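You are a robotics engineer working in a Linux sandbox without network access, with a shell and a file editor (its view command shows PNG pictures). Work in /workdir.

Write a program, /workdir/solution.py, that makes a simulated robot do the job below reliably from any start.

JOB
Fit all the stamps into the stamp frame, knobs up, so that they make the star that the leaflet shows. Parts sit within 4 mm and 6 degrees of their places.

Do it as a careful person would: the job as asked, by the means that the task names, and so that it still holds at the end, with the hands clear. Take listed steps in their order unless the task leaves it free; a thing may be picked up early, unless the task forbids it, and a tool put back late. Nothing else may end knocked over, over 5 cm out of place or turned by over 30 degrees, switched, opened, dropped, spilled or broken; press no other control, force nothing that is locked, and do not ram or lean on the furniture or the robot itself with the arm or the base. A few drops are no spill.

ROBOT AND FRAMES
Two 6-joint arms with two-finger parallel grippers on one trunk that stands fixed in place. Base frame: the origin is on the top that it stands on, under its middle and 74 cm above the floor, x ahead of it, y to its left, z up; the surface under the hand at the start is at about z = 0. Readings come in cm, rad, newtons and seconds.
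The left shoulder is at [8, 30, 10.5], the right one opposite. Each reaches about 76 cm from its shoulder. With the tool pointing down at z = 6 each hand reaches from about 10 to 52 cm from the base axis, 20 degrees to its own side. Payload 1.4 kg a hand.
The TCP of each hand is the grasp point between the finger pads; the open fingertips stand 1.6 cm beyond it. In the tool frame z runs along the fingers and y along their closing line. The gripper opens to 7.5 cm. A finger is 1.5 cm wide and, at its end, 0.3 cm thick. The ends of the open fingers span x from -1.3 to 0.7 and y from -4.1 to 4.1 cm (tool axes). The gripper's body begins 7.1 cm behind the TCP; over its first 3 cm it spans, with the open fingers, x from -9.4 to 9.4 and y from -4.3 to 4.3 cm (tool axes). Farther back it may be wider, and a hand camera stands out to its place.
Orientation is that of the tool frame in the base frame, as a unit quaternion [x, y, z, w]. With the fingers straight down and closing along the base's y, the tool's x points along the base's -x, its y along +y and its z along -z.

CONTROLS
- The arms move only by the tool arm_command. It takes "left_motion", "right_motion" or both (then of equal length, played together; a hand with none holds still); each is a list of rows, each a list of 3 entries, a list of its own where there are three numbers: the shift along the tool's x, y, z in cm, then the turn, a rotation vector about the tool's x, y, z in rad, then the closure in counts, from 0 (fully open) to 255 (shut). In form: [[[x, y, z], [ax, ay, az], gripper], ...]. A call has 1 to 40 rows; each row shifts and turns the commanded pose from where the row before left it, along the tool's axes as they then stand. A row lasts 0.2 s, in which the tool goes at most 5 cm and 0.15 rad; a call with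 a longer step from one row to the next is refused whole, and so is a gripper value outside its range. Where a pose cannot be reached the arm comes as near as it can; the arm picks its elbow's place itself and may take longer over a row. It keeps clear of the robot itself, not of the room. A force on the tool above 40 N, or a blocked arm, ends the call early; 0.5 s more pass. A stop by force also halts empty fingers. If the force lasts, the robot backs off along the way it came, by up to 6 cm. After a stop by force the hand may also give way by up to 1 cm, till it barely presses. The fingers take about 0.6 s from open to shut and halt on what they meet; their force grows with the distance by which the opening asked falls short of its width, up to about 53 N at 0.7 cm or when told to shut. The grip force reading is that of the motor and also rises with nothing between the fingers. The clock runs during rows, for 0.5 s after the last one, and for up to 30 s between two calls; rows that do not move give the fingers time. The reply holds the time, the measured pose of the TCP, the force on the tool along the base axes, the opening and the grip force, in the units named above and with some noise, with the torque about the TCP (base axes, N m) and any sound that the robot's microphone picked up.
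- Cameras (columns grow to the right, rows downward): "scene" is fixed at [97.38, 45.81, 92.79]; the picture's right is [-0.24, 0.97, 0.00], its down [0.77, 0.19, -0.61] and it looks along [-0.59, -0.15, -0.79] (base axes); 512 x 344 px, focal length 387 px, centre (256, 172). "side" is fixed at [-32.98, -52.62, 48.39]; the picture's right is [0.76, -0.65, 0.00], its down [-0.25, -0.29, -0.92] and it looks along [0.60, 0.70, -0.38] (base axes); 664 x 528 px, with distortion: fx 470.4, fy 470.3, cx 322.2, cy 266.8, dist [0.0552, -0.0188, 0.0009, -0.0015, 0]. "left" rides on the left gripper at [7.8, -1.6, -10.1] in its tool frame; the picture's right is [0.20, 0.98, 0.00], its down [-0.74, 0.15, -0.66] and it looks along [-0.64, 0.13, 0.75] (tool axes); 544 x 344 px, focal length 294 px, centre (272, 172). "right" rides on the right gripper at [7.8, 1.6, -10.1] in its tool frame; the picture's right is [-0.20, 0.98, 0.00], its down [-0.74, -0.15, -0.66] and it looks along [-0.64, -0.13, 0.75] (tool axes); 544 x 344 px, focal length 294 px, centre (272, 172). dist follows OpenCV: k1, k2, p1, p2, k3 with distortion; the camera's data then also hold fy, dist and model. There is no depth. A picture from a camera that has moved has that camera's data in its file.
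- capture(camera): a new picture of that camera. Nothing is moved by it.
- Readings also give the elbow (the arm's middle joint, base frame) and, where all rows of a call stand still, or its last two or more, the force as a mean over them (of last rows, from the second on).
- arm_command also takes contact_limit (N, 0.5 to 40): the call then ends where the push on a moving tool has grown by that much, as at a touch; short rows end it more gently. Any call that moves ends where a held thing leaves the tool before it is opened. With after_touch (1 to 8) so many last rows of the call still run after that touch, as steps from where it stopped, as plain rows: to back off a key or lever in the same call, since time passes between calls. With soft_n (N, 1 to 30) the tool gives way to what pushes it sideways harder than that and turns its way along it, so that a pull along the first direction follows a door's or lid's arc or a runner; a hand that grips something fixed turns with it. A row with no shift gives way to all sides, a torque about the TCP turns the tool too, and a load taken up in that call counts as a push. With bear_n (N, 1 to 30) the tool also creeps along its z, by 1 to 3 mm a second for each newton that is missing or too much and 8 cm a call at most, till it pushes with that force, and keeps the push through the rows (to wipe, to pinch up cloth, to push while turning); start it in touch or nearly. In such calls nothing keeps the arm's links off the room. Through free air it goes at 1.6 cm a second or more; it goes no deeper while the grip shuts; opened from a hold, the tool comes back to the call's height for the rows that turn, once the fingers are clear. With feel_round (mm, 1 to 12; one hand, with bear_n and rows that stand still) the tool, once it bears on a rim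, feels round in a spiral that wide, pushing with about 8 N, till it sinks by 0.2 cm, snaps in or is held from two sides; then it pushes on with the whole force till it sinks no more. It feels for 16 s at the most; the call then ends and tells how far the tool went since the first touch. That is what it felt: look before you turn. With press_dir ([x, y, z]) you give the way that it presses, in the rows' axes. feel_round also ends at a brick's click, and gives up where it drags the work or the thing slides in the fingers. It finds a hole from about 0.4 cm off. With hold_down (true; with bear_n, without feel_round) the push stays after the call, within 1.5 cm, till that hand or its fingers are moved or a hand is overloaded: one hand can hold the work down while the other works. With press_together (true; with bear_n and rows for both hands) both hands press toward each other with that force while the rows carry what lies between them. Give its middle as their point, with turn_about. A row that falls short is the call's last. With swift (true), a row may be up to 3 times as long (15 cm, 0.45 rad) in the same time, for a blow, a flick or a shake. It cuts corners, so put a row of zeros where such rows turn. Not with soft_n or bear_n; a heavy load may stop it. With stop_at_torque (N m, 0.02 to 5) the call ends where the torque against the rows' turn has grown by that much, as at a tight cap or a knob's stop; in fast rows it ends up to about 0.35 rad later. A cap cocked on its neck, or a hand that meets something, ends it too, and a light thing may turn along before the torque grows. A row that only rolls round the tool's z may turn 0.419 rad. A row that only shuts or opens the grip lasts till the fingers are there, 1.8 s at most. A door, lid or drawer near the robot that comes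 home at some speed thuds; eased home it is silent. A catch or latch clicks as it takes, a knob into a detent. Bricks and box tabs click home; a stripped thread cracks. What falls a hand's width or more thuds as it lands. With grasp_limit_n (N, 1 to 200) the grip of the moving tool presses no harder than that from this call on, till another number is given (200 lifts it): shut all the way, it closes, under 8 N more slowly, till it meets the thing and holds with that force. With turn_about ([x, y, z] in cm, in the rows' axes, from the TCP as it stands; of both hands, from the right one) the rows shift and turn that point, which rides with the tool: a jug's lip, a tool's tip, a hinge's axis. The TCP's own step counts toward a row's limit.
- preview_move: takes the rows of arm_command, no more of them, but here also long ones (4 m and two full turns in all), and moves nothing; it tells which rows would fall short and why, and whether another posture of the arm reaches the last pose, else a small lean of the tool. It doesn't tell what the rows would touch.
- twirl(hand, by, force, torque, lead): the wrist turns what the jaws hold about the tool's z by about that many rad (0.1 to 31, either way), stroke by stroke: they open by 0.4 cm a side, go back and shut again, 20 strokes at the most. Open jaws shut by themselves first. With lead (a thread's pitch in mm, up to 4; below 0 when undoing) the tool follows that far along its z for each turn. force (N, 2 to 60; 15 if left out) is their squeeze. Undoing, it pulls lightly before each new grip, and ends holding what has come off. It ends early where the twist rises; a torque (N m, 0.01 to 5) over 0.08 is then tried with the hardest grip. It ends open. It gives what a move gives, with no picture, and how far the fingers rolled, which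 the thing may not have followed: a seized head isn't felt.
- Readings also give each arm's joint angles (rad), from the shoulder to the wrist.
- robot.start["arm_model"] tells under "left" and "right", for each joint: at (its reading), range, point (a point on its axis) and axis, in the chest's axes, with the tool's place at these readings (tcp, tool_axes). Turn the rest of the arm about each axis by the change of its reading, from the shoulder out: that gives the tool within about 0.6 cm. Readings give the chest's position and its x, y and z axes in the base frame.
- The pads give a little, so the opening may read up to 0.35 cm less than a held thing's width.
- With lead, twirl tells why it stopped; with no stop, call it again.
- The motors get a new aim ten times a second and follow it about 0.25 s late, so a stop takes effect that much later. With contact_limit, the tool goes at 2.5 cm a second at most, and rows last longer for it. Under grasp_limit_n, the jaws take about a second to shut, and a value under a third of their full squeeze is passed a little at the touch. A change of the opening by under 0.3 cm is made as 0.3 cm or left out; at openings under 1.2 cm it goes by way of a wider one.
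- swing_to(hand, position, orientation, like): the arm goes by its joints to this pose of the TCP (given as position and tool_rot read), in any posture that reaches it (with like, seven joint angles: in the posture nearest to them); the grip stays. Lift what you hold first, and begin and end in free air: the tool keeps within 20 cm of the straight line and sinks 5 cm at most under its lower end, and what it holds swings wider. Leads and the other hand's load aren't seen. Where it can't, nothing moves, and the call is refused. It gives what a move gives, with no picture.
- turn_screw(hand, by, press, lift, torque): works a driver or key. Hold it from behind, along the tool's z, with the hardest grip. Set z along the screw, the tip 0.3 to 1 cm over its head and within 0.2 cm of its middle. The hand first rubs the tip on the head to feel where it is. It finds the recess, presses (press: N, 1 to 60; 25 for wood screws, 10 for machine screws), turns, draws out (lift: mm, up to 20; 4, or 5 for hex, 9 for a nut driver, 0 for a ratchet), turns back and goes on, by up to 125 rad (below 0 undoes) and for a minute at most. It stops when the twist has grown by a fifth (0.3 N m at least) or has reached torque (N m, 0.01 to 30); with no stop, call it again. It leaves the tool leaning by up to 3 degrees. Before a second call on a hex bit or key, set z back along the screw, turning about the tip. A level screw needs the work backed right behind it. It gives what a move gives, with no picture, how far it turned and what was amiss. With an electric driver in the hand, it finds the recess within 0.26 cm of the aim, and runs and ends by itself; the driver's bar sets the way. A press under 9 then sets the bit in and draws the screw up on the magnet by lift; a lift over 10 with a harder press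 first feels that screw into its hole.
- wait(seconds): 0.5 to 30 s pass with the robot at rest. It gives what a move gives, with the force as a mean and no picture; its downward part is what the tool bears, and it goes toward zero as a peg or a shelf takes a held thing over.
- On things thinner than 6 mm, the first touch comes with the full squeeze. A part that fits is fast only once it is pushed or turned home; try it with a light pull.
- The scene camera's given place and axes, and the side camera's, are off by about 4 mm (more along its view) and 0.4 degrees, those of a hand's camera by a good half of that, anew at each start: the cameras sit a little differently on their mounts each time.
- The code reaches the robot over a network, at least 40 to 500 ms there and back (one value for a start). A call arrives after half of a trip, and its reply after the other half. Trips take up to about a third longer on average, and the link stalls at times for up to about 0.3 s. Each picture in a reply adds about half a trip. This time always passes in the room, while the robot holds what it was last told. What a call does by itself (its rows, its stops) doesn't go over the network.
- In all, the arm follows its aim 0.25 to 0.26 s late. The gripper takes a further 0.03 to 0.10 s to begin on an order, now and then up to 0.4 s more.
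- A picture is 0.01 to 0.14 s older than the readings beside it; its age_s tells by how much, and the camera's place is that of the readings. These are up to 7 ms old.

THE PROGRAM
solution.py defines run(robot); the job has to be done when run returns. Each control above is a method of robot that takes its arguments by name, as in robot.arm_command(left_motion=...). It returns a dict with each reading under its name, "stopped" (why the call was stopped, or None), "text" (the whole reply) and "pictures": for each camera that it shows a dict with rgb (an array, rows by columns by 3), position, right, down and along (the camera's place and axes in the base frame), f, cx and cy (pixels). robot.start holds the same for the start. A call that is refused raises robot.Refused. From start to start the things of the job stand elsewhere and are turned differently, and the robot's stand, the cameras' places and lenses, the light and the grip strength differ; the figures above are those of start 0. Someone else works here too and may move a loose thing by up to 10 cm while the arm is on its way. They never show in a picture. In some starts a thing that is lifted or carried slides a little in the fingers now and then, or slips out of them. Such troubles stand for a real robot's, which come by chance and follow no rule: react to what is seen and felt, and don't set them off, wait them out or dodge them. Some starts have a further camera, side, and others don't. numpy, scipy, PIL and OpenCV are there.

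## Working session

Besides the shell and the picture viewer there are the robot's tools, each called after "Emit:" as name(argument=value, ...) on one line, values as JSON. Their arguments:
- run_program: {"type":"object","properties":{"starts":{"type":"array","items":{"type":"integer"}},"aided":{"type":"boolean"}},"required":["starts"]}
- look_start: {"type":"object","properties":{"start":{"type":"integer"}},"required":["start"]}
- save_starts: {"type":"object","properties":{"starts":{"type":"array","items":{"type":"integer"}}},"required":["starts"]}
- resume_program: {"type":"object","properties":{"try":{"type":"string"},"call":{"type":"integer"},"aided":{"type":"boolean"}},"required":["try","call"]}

Start 0 reads:
t: 0.0
left_position: [39.79, 29.54, 12.19]
left_tool_rot: [-0.001, 1.0, -0.004, -0.002]
left_wrist_force: [0.1, -0.2, 0.8]
left_torque: [0.0, -0.04, 0.02]
left_grip_width: 7.49
left_grip_force: 0.0
left_joint angles: [0.009, 0.435, 0.0, 1.307, 1.403, 1.564, 0.01]
left_elbow: [19.1, 29.91, 34.48]
right_position: [39.44, -29.52, 12.57]
right_tool_rot: [0.001, 1.0, 0.004, -0.012]
right_wrist_force: [-0.1, -0.5, 0.0]
right_torque: [0.02, 0.02, -0.01]
right_grip_width: 7.49
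right_grip_force: 0.1
right_joint angles: [0.009, 0.442, 0.0, 1.285, 1.44, 1.562, 0.01]
right_elbow: [19.31, -29.89, 34.4]
chest position: [-0.01, 0.01, 10.51]
chest axes: [[1.0, 0.0, 0.0], [0.0, 1.0, 0.0], [0.0, 0.0, 1.0]]
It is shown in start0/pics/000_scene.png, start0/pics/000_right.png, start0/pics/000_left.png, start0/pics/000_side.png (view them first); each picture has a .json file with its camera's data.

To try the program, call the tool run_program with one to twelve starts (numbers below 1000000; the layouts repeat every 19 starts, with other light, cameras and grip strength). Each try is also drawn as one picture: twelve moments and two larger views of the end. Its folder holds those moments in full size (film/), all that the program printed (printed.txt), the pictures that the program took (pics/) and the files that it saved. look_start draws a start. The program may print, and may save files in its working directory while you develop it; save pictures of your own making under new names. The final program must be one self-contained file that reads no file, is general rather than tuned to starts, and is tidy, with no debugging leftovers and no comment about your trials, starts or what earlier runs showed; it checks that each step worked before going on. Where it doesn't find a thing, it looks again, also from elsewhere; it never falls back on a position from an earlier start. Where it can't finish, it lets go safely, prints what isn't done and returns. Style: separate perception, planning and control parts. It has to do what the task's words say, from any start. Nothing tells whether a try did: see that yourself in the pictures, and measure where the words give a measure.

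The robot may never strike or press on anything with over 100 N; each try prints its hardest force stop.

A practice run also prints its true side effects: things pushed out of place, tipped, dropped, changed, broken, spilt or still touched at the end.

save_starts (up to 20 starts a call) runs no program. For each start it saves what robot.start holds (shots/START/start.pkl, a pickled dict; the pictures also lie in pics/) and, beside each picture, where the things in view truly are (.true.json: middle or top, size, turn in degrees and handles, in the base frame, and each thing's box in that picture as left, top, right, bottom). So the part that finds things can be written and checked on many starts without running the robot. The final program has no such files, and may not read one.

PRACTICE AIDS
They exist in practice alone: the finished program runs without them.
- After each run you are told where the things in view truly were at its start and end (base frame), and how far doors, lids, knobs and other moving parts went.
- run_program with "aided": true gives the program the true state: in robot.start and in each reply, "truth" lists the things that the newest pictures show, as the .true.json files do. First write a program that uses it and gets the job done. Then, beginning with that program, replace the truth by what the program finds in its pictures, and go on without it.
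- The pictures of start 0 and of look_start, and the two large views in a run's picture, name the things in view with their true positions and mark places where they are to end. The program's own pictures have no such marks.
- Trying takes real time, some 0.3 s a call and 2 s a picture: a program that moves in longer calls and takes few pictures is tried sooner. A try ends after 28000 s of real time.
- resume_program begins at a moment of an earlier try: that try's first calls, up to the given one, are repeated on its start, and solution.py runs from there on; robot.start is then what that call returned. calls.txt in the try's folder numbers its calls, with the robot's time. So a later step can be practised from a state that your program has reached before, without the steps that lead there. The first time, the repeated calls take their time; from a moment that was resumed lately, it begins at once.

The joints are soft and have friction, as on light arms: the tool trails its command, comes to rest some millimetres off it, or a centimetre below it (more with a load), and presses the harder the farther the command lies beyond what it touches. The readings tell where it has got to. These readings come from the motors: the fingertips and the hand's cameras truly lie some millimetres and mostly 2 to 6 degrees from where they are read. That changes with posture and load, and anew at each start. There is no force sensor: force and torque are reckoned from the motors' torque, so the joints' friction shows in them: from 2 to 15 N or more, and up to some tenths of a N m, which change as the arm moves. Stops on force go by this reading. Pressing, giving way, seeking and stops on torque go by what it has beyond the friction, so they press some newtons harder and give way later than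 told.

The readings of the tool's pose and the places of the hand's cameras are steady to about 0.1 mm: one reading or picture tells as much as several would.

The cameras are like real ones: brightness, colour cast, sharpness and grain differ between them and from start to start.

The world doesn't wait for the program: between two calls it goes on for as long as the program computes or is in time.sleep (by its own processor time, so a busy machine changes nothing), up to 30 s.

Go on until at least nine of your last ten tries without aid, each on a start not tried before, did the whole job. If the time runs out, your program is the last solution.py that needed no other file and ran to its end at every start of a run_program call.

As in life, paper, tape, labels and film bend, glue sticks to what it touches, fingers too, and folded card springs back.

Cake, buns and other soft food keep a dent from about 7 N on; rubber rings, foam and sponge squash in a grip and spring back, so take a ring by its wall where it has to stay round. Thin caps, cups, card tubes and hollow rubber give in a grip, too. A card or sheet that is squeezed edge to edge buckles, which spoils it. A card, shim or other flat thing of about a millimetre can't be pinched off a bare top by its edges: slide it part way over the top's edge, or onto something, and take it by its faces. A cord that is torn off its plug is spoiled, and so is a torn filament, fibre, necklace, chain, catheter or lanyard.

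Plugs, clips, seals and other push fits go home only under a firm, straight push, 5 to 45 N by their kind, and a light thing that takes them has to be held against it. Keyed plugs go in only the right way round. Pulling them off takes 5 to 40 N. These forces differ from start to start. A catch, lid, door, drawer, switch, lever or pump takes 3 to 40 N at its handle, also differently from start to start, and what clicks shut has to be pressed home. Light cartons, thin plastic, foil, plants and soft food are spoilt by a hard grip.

```bash
cd /workdir; ls -laR . | head -50; for f in start0/pics/*.json; do echo $f; cat $f; echo; done; nproc; python3 -V; pip list 2>/dev/null
```

```text
.:
total 16
drwxr-xr-x  4 agent agent 4096 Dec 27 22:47 .
drwxr-xr-x 22 root  root  4096 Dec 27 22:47 ..
drwxr-xr-x  2 agent agent 4096 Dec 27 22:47 pics
drwxr-xr-x  3 agent agent 4096 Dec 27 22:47 start0

./pics:
total 8
drwxr-xr-x 2 agent agent 4096 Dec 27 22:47 .
drwxr-xr-x 4 agent agent 4096 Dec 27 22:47 ..

./start0:
total 12
drwxr-xr-x 3 agent agent 4096 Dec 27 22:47 .
drwxr-xr-x 4 agent agent 4096 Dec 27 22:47 ..
drwxr-xr-x 2 agent agent 4096 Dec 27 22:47 pics

./start0/pics:
total 1416
drwxr-xr-x 2 agent agent   4096 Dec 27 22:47 .
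drwxr-xr-x 3 agent agent   4096 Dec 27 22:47 ..
-rw-r--r-- 1 agent agent    196 Jan  1  1970 000_left.json
-rw-r--r-- 1 agent agent 241081 Jan  1  1970 000_left.png
-rw-r--r-- 1 agent agent    197 Jan  1  1970 000_right.json
-rw-r--r-- 1 agent agent 263610 Jan  1  1970 000_right.png
-rw-r--r-- 1 agent agent    195 Jan  1  1970 000_scene.json
-rw-r--r-- 1 agent agent 278997 Jan  1  1970 000_scene.png
-rw-r--r-- 1 agent agent    276 Jan  1  1970 000_side.json
-rw-r--r-- 1 agent agent 631461 Jan  1  1970 000_side.png
start0/pics/000_left.json
{"position": [32.02, 27.98, 22.32], "right": [-0.2046, 0.9789, -0.0057], "down": [0.7399, 0.1584, 0.6537], "along": [0.6408, 0.1294, -0.7567], "f": 294.0, "cx": 272.0, "cy": 172.0, "age_s": 0.034}
start0/pics/000_right.json
{"position": [31.88, -28.04, 22.79], "right": [0.2036, 0.9791, 0.0026], "down": [0.7542, -0.1586, 0.6372], "along": [0.6242, -0.1277, -0.7708], "f": 294.0, "cx": 272.0, "cy": 172.0, "age_s": 0.036}
start0/pics/000_scene.json
{"position": [97.38, 45.81, 92.79], "right": [-0.2388, 0.9711, 0.0], "down": [0.7706, 0.1895, -0.6085], "along": [-0.5909, -0.1453, -0.7935], "f": 386.6, "cx": 256.0, "cy": 172.0, "age_s": 0.047}
start0/pics/000_side.json
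{"position": [-32.98, -52.62, 48.39], "right": [0.7603, -0.6496, 0.0], "down": [-0.2489, -0.2913, -0.9237], "along": [0.6001, 0.7023, -0.3831], "f": 470.4, "cx": 322.2, "cy": 266.8, "fy": 470.3, "dist": [0.0552, -0.0188, 0.0009, -0.0015, 0], "model": "radial", "age_s": 0.021}
2
Python 3.13.15
```

View /workdir/start0/pics/000_scene.png

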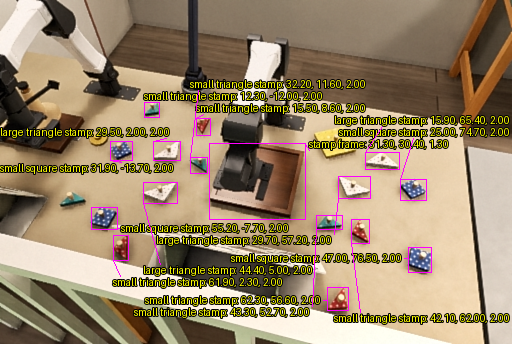

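View /workdir/start0/pics/000_right.png

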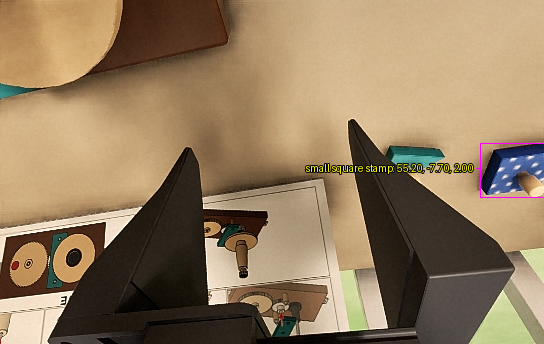

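View /workdir/start0/pics/000_left.png

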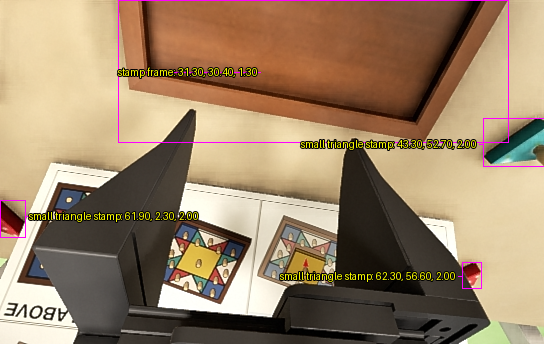

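View /workdir/start0/pics/000_side.png

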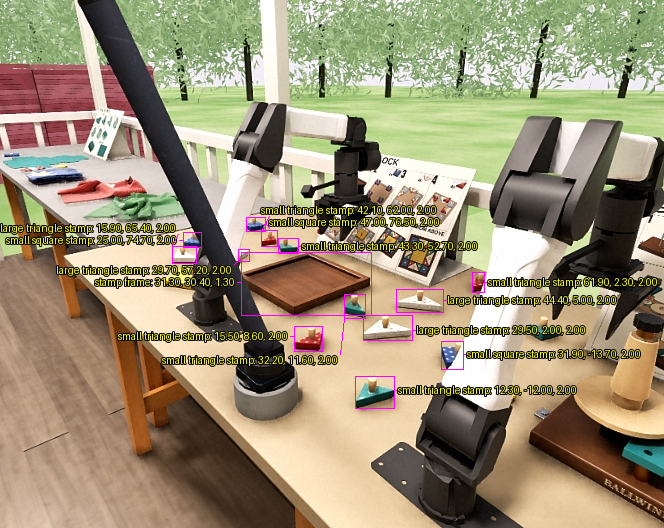

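Emit:
save_starts(starts=[0,1,2,3,4,5,6,7,8,9,10,11,12,13,14,15,16,17,18])

```text
shots/0: start.pkl, pics/000_scene.true.json, pics/000_right.true.json, pics/000_left.true.json, pics/000_side.true.json
shots/1: start.pkl, pics/000_scene.true.json, pics/000_right.true.json, pics/000_left.true.json, pics/000_side.true.json
shots/2: start.pkl, pics/000_scene.true.json, pics/000_right.true.json, pics/000_left.true.json, pics/000_side.true.json
shots/3: start.pkl, pics/000_scene.true.json, pics/000_right.true.json, pics/000_left.true.json, pics/000_side.true.json
shots/4: start.pkl, pics/000_scene.true.json, pics/000_right.true.json, pics/000_left.true.json, pics/000_side.true.json
shots/5: start.pkl, pics/000_scene.true.json, pics/000_right.true.json, pics/000_left.true.json, pics/000_side.true.json
shots/6: start.pkl, pics/000_scene.true.json, pics/000_right.true.json, pics/000_left.true.json, pics/000_side.true.json
shots/7: start.pkl, pics/000_scene.true.json, pics/000_right.true.json, pics/000_left.true.json, pics/000_side.true.json
shots/8: start.pkl, pics/000_scene.true.json, pics/000_right.true.json, pics/000_left.true.json, pics/000_side.true.json
shots/9: start.pkl, pics/000_scene.true.json, pics/000_right.true.json, pics/000_left.true.json, pics/000_side.true.json
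shots/10: start.pkl, pics/000_scene.true.json, pics/000_right.true.json, pics/000_left.true.json, pics/000_side.true.json
shots/11: start.pkl, pics/000_scene.true.json, pics/000_right.true.json, pics/000_left.true.json, pics/000_side.true.json
shots/12: start.pkl, pics/000_scene.true.json, pics/000_right.true.json, pics/000_left.true.json, pics/000_side.true.json
shots/13: start.pkl, pics/000_scene.true.json, pics/000_right.true.json, pics/000_left.true.json, pics/000_side.true.json
shots/14: start.pkl, pics/000_scene.true.json, pics/000_right.true.json, pics/000_left.true.json, pics/000_side.true.json
shots/15: start.pkl, pics/000_scene.true.json, pics/000_right.true.json, pics/000_left.true.json, pics/000_side.true.json
shots/16: start.pkl, pics/000_scene.true.json, pics/000_right.true.json, pics/000_left.true.json, pics/000_side.true.json
shots/17: start.pkl, pics/000_scene.true.json, pics/000_right.true.json, pics/000_left.true.json, pics/000_side.true.json
shots/18: start.pkl, pics/000_scene.true.json, pics/000_right.true.json, pics/000_left.true.json, pics/000_side.true.json
```

```bash
cd /workdir; ls -R shots | head -60; python3 -c "
import numpy, scipy, cv2, PIL; print(numpy.__version__, scipy.__version__, cv2.__version__, PIL.__version__)"; free -g; df -h .; which gcc g++
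```

```text
shots:
0
1
10
11
12
13
14
15
16
17
18
2
3
4
5
6
7
8
9

shots/0:
pics
start.pkl

shots/0/pics:
000_left.json
000_left.png
000_left.true.json
000_right.json
000_right.png
000_right.true.json
000_scene.json
000_scene.png
000_scene.true.json
000_side.json
000_side.png
000_side.true.json

shots/1:
pics
start.pkl

shots/1/pics:
000_left.json
000_left.png
000_left.true.json
000_right.json
000_right.png
000_right.true.json
000_scene.json
000_scene.png
000_scene.true.json
000_side.json
000_side.png
000_side.true.json

shots/10:
pics
start.pkl
2.3.5 1.16.1 4.12.0 12.3.0
               total        used        free      shared  buff/cache   available
Mem:               3           0           3           0           0           3
Swap:              0           0           0
Filesystem      Size  Used Avail Use% Mounted on
/dev/vda        252G  1.4G   80G   2% /which: no gcc in (/usr/local/sbin:/usr/local/bin:/usr/sbin:/usr/bin:/sbin:/bin)
which: no g++ in (/usr/local/sbin:/usr/local/bin:/usr/sbin:/usr/bin:/sbin:/bin)
```

```bash
cd /workdir; cat shots/0/pics/000_scene.true.json; echo; cat shots/0/pics/000_side.true.json; echo; python3 -c "
import pickle
s=pickle.load(open('shots/0/start.pkl','rb'))
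for k,v in s.items():
    if k=='pictures':
        for c,p in v.items(): print(c,{a:(b if a!='rgb' else b.shape) for a,b in p.items()})
    else: print(repr(k),repr(v))
"
```

```text
{"time_s": 0.0, "things": [{"name": "stamp frame", "centre": [31.3, 30.4, 1.3], "size": [23.2, 23.2, 2.5], "yaw": -90.0, "tilt": 0, "foot_top_z": [0.0, 2.5], "box": [209, 143, 305, 219]}, {"name": "small square stamp", "centre": [55.2, -7.7, 2.0], "size": [5.0, 5.0, 4.0], "yaw": -1.0, "tilt": 0, "foot_top_z": [0.0, 4.0], "box": [91, 207, 117, 229]}, {"name": "small square stamp", "centre": [47.0, 76.5, 2.0], "size": [5.0, 5.0, 4.0], "yaw": 173.0, "tilt": 0, "foot_top_z": [0.0, 4.0], "box": [408, 247, 431, 272]}, {"name": "small square stamp", "centre": [31.9, -13.7, 2.0], "size": [5.0, 5.0, 4.0], "yaw": 137.0, "tilt": 0, "foot_top_z": [0.0, 4.0], "box": [110, 141, 132, 160]}, {"name": "small square stamp", "centre": [25.0, 74.7, 2.0], "size": [5.0, 5.0, 4.0], "yaw": -141.0, "tilt": 0, "foot_top_z": [0.0, 4.0], "box": [400, 179, 426, 200]}, {"name": "large triangle stamp", "centre": [29.5, 2.0, 2.0], "size": [9.9, 5.0, 4.0], "yaw": -32.0, "tilt": 0, "foot_top_z": [0.0, 4.0], "box": [153, 141, 180, 160]}, {"name": "large triangle stamp", "centre": [29.7, 57.2, 2.0], "size": [9.9, 5.0, 4.0], "yaw": -109.0, "tilt": 0, "foot_top_z": [0.0, 4.0], "box": [338, 176, 370, 198]}, {"name": "large triangle stamp", "centre": [44.4, 5.0, 2.0], "size": [9.9, 5.0, 4.0], "yaw": -54.0, "tilt": 0, "foot_top_z": [0.0, 4.0], "box": [143, 182, 177, 203]}, {"name": "large triangle stamp", "centre": [15.9, 65.4, 2.0], "size": [9.9, 5.0, 4.0], "yaw": 94.0, "tilt": 0, "foot_top_z": [0.0, 4.0], "box": [365, 152, 399, 169]}, {"name": "small triangle stamp", "centre": [15.5, 8.6, 2.0], "size": [4.9, 4.9, 4.0], "yaw": 43.0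, "tilt": 0, "foot_top_z": [0.0, 4.0], "box": [196, 118, 210, 135]}, {"name": "small triangle stamp", "centre": [62.3, 56.6, 2.0], "size": [4.9, 4.9, 4.0], "yaw": -162.0, "tilt": 0, "foot_top_z": [0.0, 4.0], "box": [327, 287, 348, 310]}, {"name": "small triangle stamp", "centre": [61.9, 2.3, 2.0], "size": [4.9, 4.9, 4.0], "yaw": 69.0, "tilt": 0, "foot_top_z": [0.0, 4.0], "box": [113, 235, 128, 260]}, {"name": "small triangle stamp", "centre": [42.1, 62.0, 2.0], "size": [4.9, 4.9, 4.0], "yaw": 69.0, "tilt": 0, "foot_top_z": [0.0, 4.0], "box": [351, 219, 369, 243]}, {"name": "small triangle stamp", "centre": [12.3, -12.0, 2.0], "size": [4.9, 4.9, 4.0], "yaw": -152.0, "tilt": 0, "foot_top_z": [0.0, 4.0], "box": [144, 102, 159, 117]}, {"name": "small triangle stamp", "centre": [32.2, 11.6, 2.0], "size": [4.9, 4.9, 4.0], "yaw": -69.0, "tilt": 0, "foot_top_z": [0.0, 4.0], "box": [190, 157, 207, 173]}, {"name": "small triangle stamp", "centre": [43.3, 52.7, 2.0], "size": [4.9, 4.9, 4.0], "yaw": -25.0, "tilt": 0, "foot_top_z": [0.0, 4.0], "box": [316, 215, 342, 229]}]}
{"time_s": 0.0, "things": [{"name": "stamp frame", "centre": [31.3, 30.4, 1.3], "size": [23.2, 23.2, 2.5], "yaw": -90.0, "tilt": 0, "foot_top_z": [0.0, 2.5], "box": [241, 252, 371, 315]}, {"name": "small square stamp", "centre": [55.2, -7.7, 2.0], "size": [5.0, 5.0, 4.0], "yaw": -1.0, "tilt": 0, "foot_top_z": [0.0, 4.0]}, {"name": "small square stamp", "centre": [47.0, 76.5, 2.0], "size": [5.0, 5.0, 4.0], "yaw": 173.0, "tilt": 0, "foot_top_z": [0.0, 4.0], "box": [246, 217, 265, 231]}, {"name": "small square stamp", "centre": [31.9, -13.7, 2.0], "size": [5.0, 5.0, 4.0], "yaw": 137.0, "tilt": 0, "foot_top_z": [0.0, 4.0], "box": [441, 341, 463, 369]}, {"name": "small square stamp", "centre": [25.0, 74.7, 2.0], "size":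 [5.0, 5.0, 4.0], "yaw": -141.0, "tilt": 0, "foot_top_z": [0.0, 4.0], "box": [183, 232, 201, 247]}, {"name": "large triangle stamp", "centre": [29.5, 2.0, 2.0], "size": [9.9, 5.0, 4.0], "yaw": -32.0, "tilt": 0, "foot_top_z": [0.0, 4.0], "box": [363, 315, 412, 340]}, {"name": "large triangle stamp", "centre": [29.7, 57.2, 2.0], "size": [9.9, 5.0, 4.0], "yaw": -109.0, "tilt": 0, "foot_top_z": [0.0, 4.0], "box": [238, 249, 249, 261]}, {"name": "large triangle stamp", "centre": [44.4, 5.0, 2.0], "size": [9.9, 5.0, 4.0], "yaw": -54.0, "tilt": 0, "foot_top_z": [0.0, 4.0], "box": [396, 289, 443, 312]}, {"name": "large triangle stamp", "centre": [15.9, 65.4, 2.0], "size": [9.9, 5.0, 4.0], "yaw": 94.0, "tilt": 0, "foot_top_z": [0.0, 4.0], "box": [172, 246, 196, 263]}, {"name": "small triangle stamp", "centre": [15.5, 8.6, 2.0], "size": [4.9, 4.9, 4.0], "yaw": 43.0, "tilt": 0, "foot_top_z": [0.0, 4.0], "box": [294, 326, 322, 351]}, {"name": "small triangle stamp", "centre": [62.3, 56.6, 2.0], "size": [4.9, 4.9, 4.0], "yaw": -162.0, "tilt": 0, "foot_top_z": [0.0, 4.0]}, {"name": "small triangle stamp", "centre": [61.9, 2.3, 2.0], "size": [4.9, 4.9, 4.0], "yaw": 69.0, "tilt": 0, "foot_top_z": [0.0, 4.0], "box": [472, 272, 484, 292]}, {"name": "small triangle stamp", "centre": [42.1, 62.0, 2.0], "size": [4.9, 4.9, 4.0], "yaw": 69.0, "tilt": 0, "foot_top_z": [0.0, 4.0], "box": [261, 230, 277, 246]}, {"name": "small triangle stamp", "centre": [12.3, -12.0, 2.0], "size": [4.9, 4.9, 4.0], "yaw": -152.0, "tilt": 0, "foot_top_z": [0.0, 4.0], "box": [355, 376, 394, 408]}, {"name": "small triangle stamp", "centre": [32.2, 11.6, 2.0], "size": [4.9, 4.9, 4.0], "yaw": -69.0, "tilt": 0, "foot_top_z": [0.0, 4.0], "box": [344, 294, 365, 318]}, {"name": "small triangle stamp", "centre": [43.3, 52.7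, 2.0], "size": [4.9, 4.9, 4.0], "yaw": -25.0, "tilt": 0, "foot_top_z": [0.0, 4.0], "box": [278, 238, 298, 253]}]}
'stopped' None
'text' 't: 0.0\nleft_position: [39.79, 29.54, 12.19]\nleft_tool_rot: [-0.001, 1.0, -0.004, -0.002]\nleft_wrist_force: [0.1, -0.2, 0.8]\nleft_torque: [0.0, -0.04, 0.02]\nleft_grip_width: 7.49\nleft_grip_force: 0.0\nleft_joint angles: [0.009, 0.435, 0.0, 1.307, 1.403, 1.564, 0.01]\nleft_elbow: [19.1, 29.91, 34.48]\nright_position: [39.44, -29.52, 12.57]\nright_tool_rot: [0.001, 1.0, 0.004, -0.012]\nright_wrist_force: [-0.1, -0.5, 0.0]\nright_torque: [0.02, 0.02, -0.01]\nright_grip_width: 7.49\nright_grip_force: 0.1\nright_joint angles: [0.009, 0.442, 0.0, 1.285, 1.44, 1.562, 0.01]\nright_elbow: [19.31, -29.89, 34.4]\nchest position: [-0.01, 0.01, 10.51]\nchest axes: [[1.0, 0.0, 0.0], [0.0, 1.0, 0.0], [0.0, 0.0, 1.0]]'
't' 0.0
'left_position' [39.79, 29.54, 12.19]
'left_tool_rot' [-0.001, 1.0, -0.004, -0.002]
'left_wrist_force' [0.1, -0.2, 0.8]
'left_torque' [0.0, -0.04, 0.02]
'left_grip_width' 7.49
'left_grip_force' 0.0
'left_joint angles' [0.009, 0.435, 0.0, 1.307, 1.403, 1.564, 0.01]
'left_elbow' [19.1, 29.91, 34.48]
'right_position' [39.44, -29.52, 12.57]
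'right_tool_rot' [0.001, 1.0, 0.004, -0.012]
'right_wrist_force' [-0.1, -0.5, 0.0]
'right_torque' [0.02, 0.02, -0.01]
'right_grip_width' 7.49
'right_grip_force' 0.1
'right_joint angles' [0.009, 0.442, 0.0, 1.285, 1.44, 1.562, 0.01]
'right_elbow' [19.31, -29.89, 34.4]
'chest position' [-0.01, 0.01, 10.51]
'chest axes' [[1.0, 0.0, 0.0], [0.0, 1.0, 0.0], [0.0, 0.0, 1.0]]
scene {'position': array([97.38, 45.81, 92.79]), 'right': array([-0.2388,  0.9711,  0.    ]), 'down': array([ 0.7706,  0.1895, -0.6085]), 'along': array([-0.5909, -0.1453, -0.7935]), 'f': 386.6, 'cx': 256.0, 'cy': 172.0, 'age_s': 0.047, 'rgb': (344, 512, 3)}
right {'position': array([ 31.88, -28.04,  22.79]), 'right': array([0.2036, 0.9791, 0.0026]), 'down': array([ 0.7542, -0.1586,  0.6372]), 'along': array([ 0.6242, -0.1277, -0.7708]), 'f': 294.0, 'cx': 272.0, 'cy': 172.0, 'age_s': 0.036, 'rgb': (344, 544, 3)}
left {'position': array([32.02, 27.98, 22.32]), 'right': array([-0.2046,  0.9789, -0.0057]), 'down': array([0.7399, 0.1584, 0.6537]), 'along': array([ 0.6408,  0.1294, -0.7567]), 'f': 294.0, 'cx': 272.0, 'cy': 172.0, 'age_s': 0.034, 'rgb': (344, 544, 3)}
side {'position': array([-32.98, -52.62,  48.39]), 'right': array([ 0.7603, -0.6496,  0.    ]), 'down': array([-0.2489, -0.2913, -0.9237]), 'along': array([ 0.6001,  0.7023, -0.3831]), 'f': 470.4, 'cx': 322.2, 'cy': 266.8, 'fy': 470.3, 'dist': array([ 0.0552, -0.0188,  0.0009, -0.0015,  0.    ]), 'model': 'radial', 'age_s': 0.021, 'rgb': (528, 664, 3)}
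'arm_model' {'left': {'at': [0.00925, 0.43371, 0.0, 1.3076, 1.4029, 1.56416, 0.0103], 'range': [[-2.58309, 3.01942], [-1.53589, 2.05949], [0.0, 0.0], [0.03491, 3.05433], [-1.53589, 1.53589], [0.03491, 3.10669], [-2.05949, 2.05949]], 'point': [[6.0, 30.0, -4.09], [8.0, 29.98, 0.0], [8.0, 29.98, 0.0], [19.1, 29.88, 23.96], [44.26, 29.64, 25.71], [48.19, 29.61, 18.3], [44.23, 29.62, 14.78]], 'axis': [[0.0, 0.0, -1.0], [0.0093, 1.0, 0.0], [0.0, 0.0, 0.0], [0.0093, 1.0, 0.0], [0.0093, 1.0, 0.0], [1.0, -0.0093, -0.0028], [0.0028, 0.0065, 1.0]], 'slides': [False, False, False, False, False, False, False], 'tcp': [39.79, 29.53, 1.69], 'tool_axes': [[-1.0, -0.001, 0.0028], [-0.001, 1.0, -0.0065], [-0.0028, -0.0065, -1.0]]}, 'right': {'at': [0.0089, 0.44209, 0.0, 1.28421, 1.43955, 1.56277, 0.00995], 'range': [[-2.58309, 3.01942], [-1.53589, 2.05949], [0.0, 0.0], [0.03491, 3.05433], [-1.53589, 1.53589], [0.03491, 3.10669], [-2.05949, 2.05949]], 'point': [[6.0, -30.0, -4.09], [8.0, -29.98, 0.0], [8.0, -29.98, 0.0], [19.29, -29.88, 23.87], [44.43, -29.65, 26.0], [48.2, -29.62, 18.5], [44.16, -29.63, 15.07]], 'axis': [[0.0, 0.0, 1.0], [-0.0089, 1.0, 0.0], [0.0, 0.0, 0.0], [-0.0089, 1.0, 0.0], [-0.0089, 1.0, 0.0], [-0.9997, -0.0089, 0.0244], [-0.0245, 0.0079, -0.9997]], 'slides': [False, False, False, False, False, False, False], 'tcp': [39.44, -29.52, 2.08], 'tool_axes': [[-0.9997, 0.0011, 0.0245], [0.0012, 1.0, 0.0078], [-0.0245, 0.0079, -0.9997]]}}
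```

```bash
cd /workdir; mkdir -p v; python3 -c "
import pickle, numpy as np, cv2
ims=[]
for i in range(19):
    s=pickle.load(open(f'shots/{i}/start.pkl','rb'))
    print(i,[ (c,p['rgb'].shape[:2],round(p['f']),np.round(p['position']).tolist()) for c,p in s['pictures'].items()], s['chest position'])
    im=s['pictures']['scene']['rgb'][...,::-1].copy()
    im=cv2.resize(im,(768,516),interpolation=cv2.INTER_CUBIC)
    cv2.putText(im,str(i),(5,25),0,1,(0,0,255),2)
    ims.append(im)
ims.append(ims[0]*0)
for k in range(5):
    a=ims[4*k:4*k+4]
    cv2.imwrite(f'v/scenes{k}.png',np.vstack([np.hstack(a[:2]),np.hstack(a[2:])]))
"
```

```text
0 [('scene', (344, 512), 387, [97.0, 46.0, 93.0]), ('right', (344, 544), 294, [32.0, -28.0, 23.0]), ('left', (344, 544), 294, [32.0, 28.0, 22.0]), ('side', (528, 664), 470, [-33.0, -53.0, 48.0])] [-0.01, 0.01, 10.51]
1 [('scene', (344, 512), 473, [-38.0, 126.0, 98.0]), ('right', (344, 544), 294, [32.0, -28.0, 23.0]), ('left', (344, 544), 294, [32.0, 28.0, 23.0]), ('side', (528, 664), 706, [-127.0, 181.0, 101.0])] [-0.0, 0.01, 10.48]
2 [('scene', (344, 512), 389, [-17.0, -89.0, 127.0]), ('right', (344, 544), 294, [6.0, -53.0, 23.0]), ('left', (344, 544), 294, [32.0, 28.0, 22.0]), ('side', (528, 664), 560, [76.0, -107.0, 56.0])] [0.0, 0.0, 10.5]
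3 [('scene', (344, 512), 382, [-39.0, -46.0, 67.0]), ('right', (344, 544), 294, [32.0, -28.0, 23.0]), ('left', (344, 544), 294, [11.0, 61.0, 22.0]), ('side', (528, 664), 706, [-90.0, -100.0, 86.0])] [-0.0, 0.01, 10.5]
4 [('scene', (344, 512), 445, [-29.0, -82.0, 130.0]), ('right', (344, 544), 294, [17.0, -47.0, 22.0]), ('left', (344, 544), 294, [32.0, 28.0, 22.0]), ('side', (528, 664), 706, [110.0, -165.0, 77.0])] [-0.02, 0.0, 10.51]
5 [('scene', (344, 512), 346, [70.0, 85.0, 90.0]), ('right', (344, 544), 294, [32.0, -28.0, 23.0]), ('left', (344, 544), 294, [11.0, 61.0, 22.0]), ('side', (528, 664), 614, [-44.0, 90.0, 50.0])] [0.0, -0.01, 10.5]
6 [('scene', (344, 512), 473, [-93.0, 164.0, 143.0]), ('right', (344, 544), 294, [32.0, -28.0, 23.0]), ('left', (344, 544), 294, [32.0, 28.0, 21.0]), ('side', (528, 664), 706, [-40.0, 125.0, 68.0])] [-0.0, 0.01, 10.48]
7 [('scene', (344, 512), 413, [-35.0, -36.0, 82.0]), ('right', (344, 544), 294, [32.0, -28.0, 23.0]), ('left', (344, 544), 294, [11.0, 61.0, 22.0]), ('side', (528, 664), 706, [68.0, 158.0, 57.0])] [0.01, -0.01, 10.48]
8 [('scene', (344, 512), 370, [101.0, 7.0, 89.0]), ('right', (344, 544), 294, [11.0, -51.0, 22.0]), ('left', (344, 544), 294, [32.0, 28.0, 23.0]), ('side', (528, 664), 675, [-65.0, -130.0, 39.0])] [0.02, -0.02, 10.47]
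9 [('scene', (344, 512), 377, [49.0, 86.0, 102.0]), ('right', (344, 544), 294, [32.0, -28.0, 23.0]), ('left', (344, 544), 294, [8.0, 52.0, 23.0]), ('side', (528, 664), 706, [-95.0, 155.0, 53.0])] [-0.02, -0.0, 10.51]
10 [('scene', (344, 512), 395, [92.0, 32.0, 89.0]), ('right', (344, 544), 294, [12.0, -51.0, 23.0]), ('left', (344, 544), 294, [32.0, 28.0, 23.0]), ('side', (528, 664), 567, [-43.0, 51.0, 41.0])] [-0.01, -0.0, 10.49]
11 [('scene', (344, 512), 473, [-52.0, -108.0, 90.0]), ('right', (344, 544), 294, [32.0, -28.0, 23.0]), ('left', (344, 544), 294, [32.0, 28.0, 22.0]), ('side', (528, 664), 706, [-17.0, -146.0, 57.0])] [-0.01, 0.0, 10.51]
12 [('scene', (344, 512), 473, [-47.0, 72.0, 97.0]), ('right', (344, 544), 294, [32.0, -28.0, 23.0]), ('left', (344, 544), 294, [32.0, 28.0, 23.0]), ('side', (528, 664), 597, [-4.0, -101.0, 47.0])] [-0.01, 0.0, 10.49]
13 [('scene', (344, 512), 473, [-74.0, 97.0, 117.0]), ('right', (344, 544), 294, [12.0, -51.0, 22.0]), ('left', (344, 544), 294, [32.0, 28.0, 22.0]), ('side', (528, 664), 580, [69.0, -115.0, 46.0])] [0.0, 0.01, 10.5]
14 [('scene', (344, 512), 415, [-12.0, -46.0, 128.0]), ('right', (344, 544), 294, [32.0, -28.0, 22.0]), ('left', (344, 544), 294, [11.0, 61.0, 22.0]), ('side', (528, 664), 537, [42.0, 120.0, 42.0])] [0.02, 0.0, 10.5]
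15 [('scene', (344, 512), 473, [129.0, -50.0, 160.0]), ('right', (344, 544), 294, [32.0, -28.0, 23.0]), ('left', (344, 544), 294, [32.0, 28.0, 21.0]), ('side', (528, 664), 686, [-59.0, -120.0, 64.0])] [-0.0, -0.02, 10.5]
16 [('scene', (344, 512), 473, [-20.0, -91.0, 130.0]), ('right', (344, 544), 294, [5.0, -53.0, 22.0]), ('left', (344, 544), 294, [32.0, 28.0, 23.0]), ('side', (528, 664), 542, [94.0, -90.0, 60.0])] [0.01, 0.01, 10.49]
17 [('scene', (344, 512), 473, [-25.0, 102.0, 129.0]), ('right', (344, 544), 294, [32.0, -28.0, 23.0]), ('left', (344, 544), 294, [11.0, 61.0, 22.0]), ('side', (528, 664), 680, [-56.0, -74.0, 73.0])] [-0.0, 0.0, 10.51]
18 [('scene', (344, 512), 473, [-44.0, -126.0, 144.0]), ('right', (344, 544), 294, [32.0, -28.0, 23.0]), ('left', (344, 544), 294, [32.0, 28.0, 23.0]), ('side', (528, 664), 706, [-82.0, 108.0, 83.0])] [0.01, 0.0, 10.5]
```

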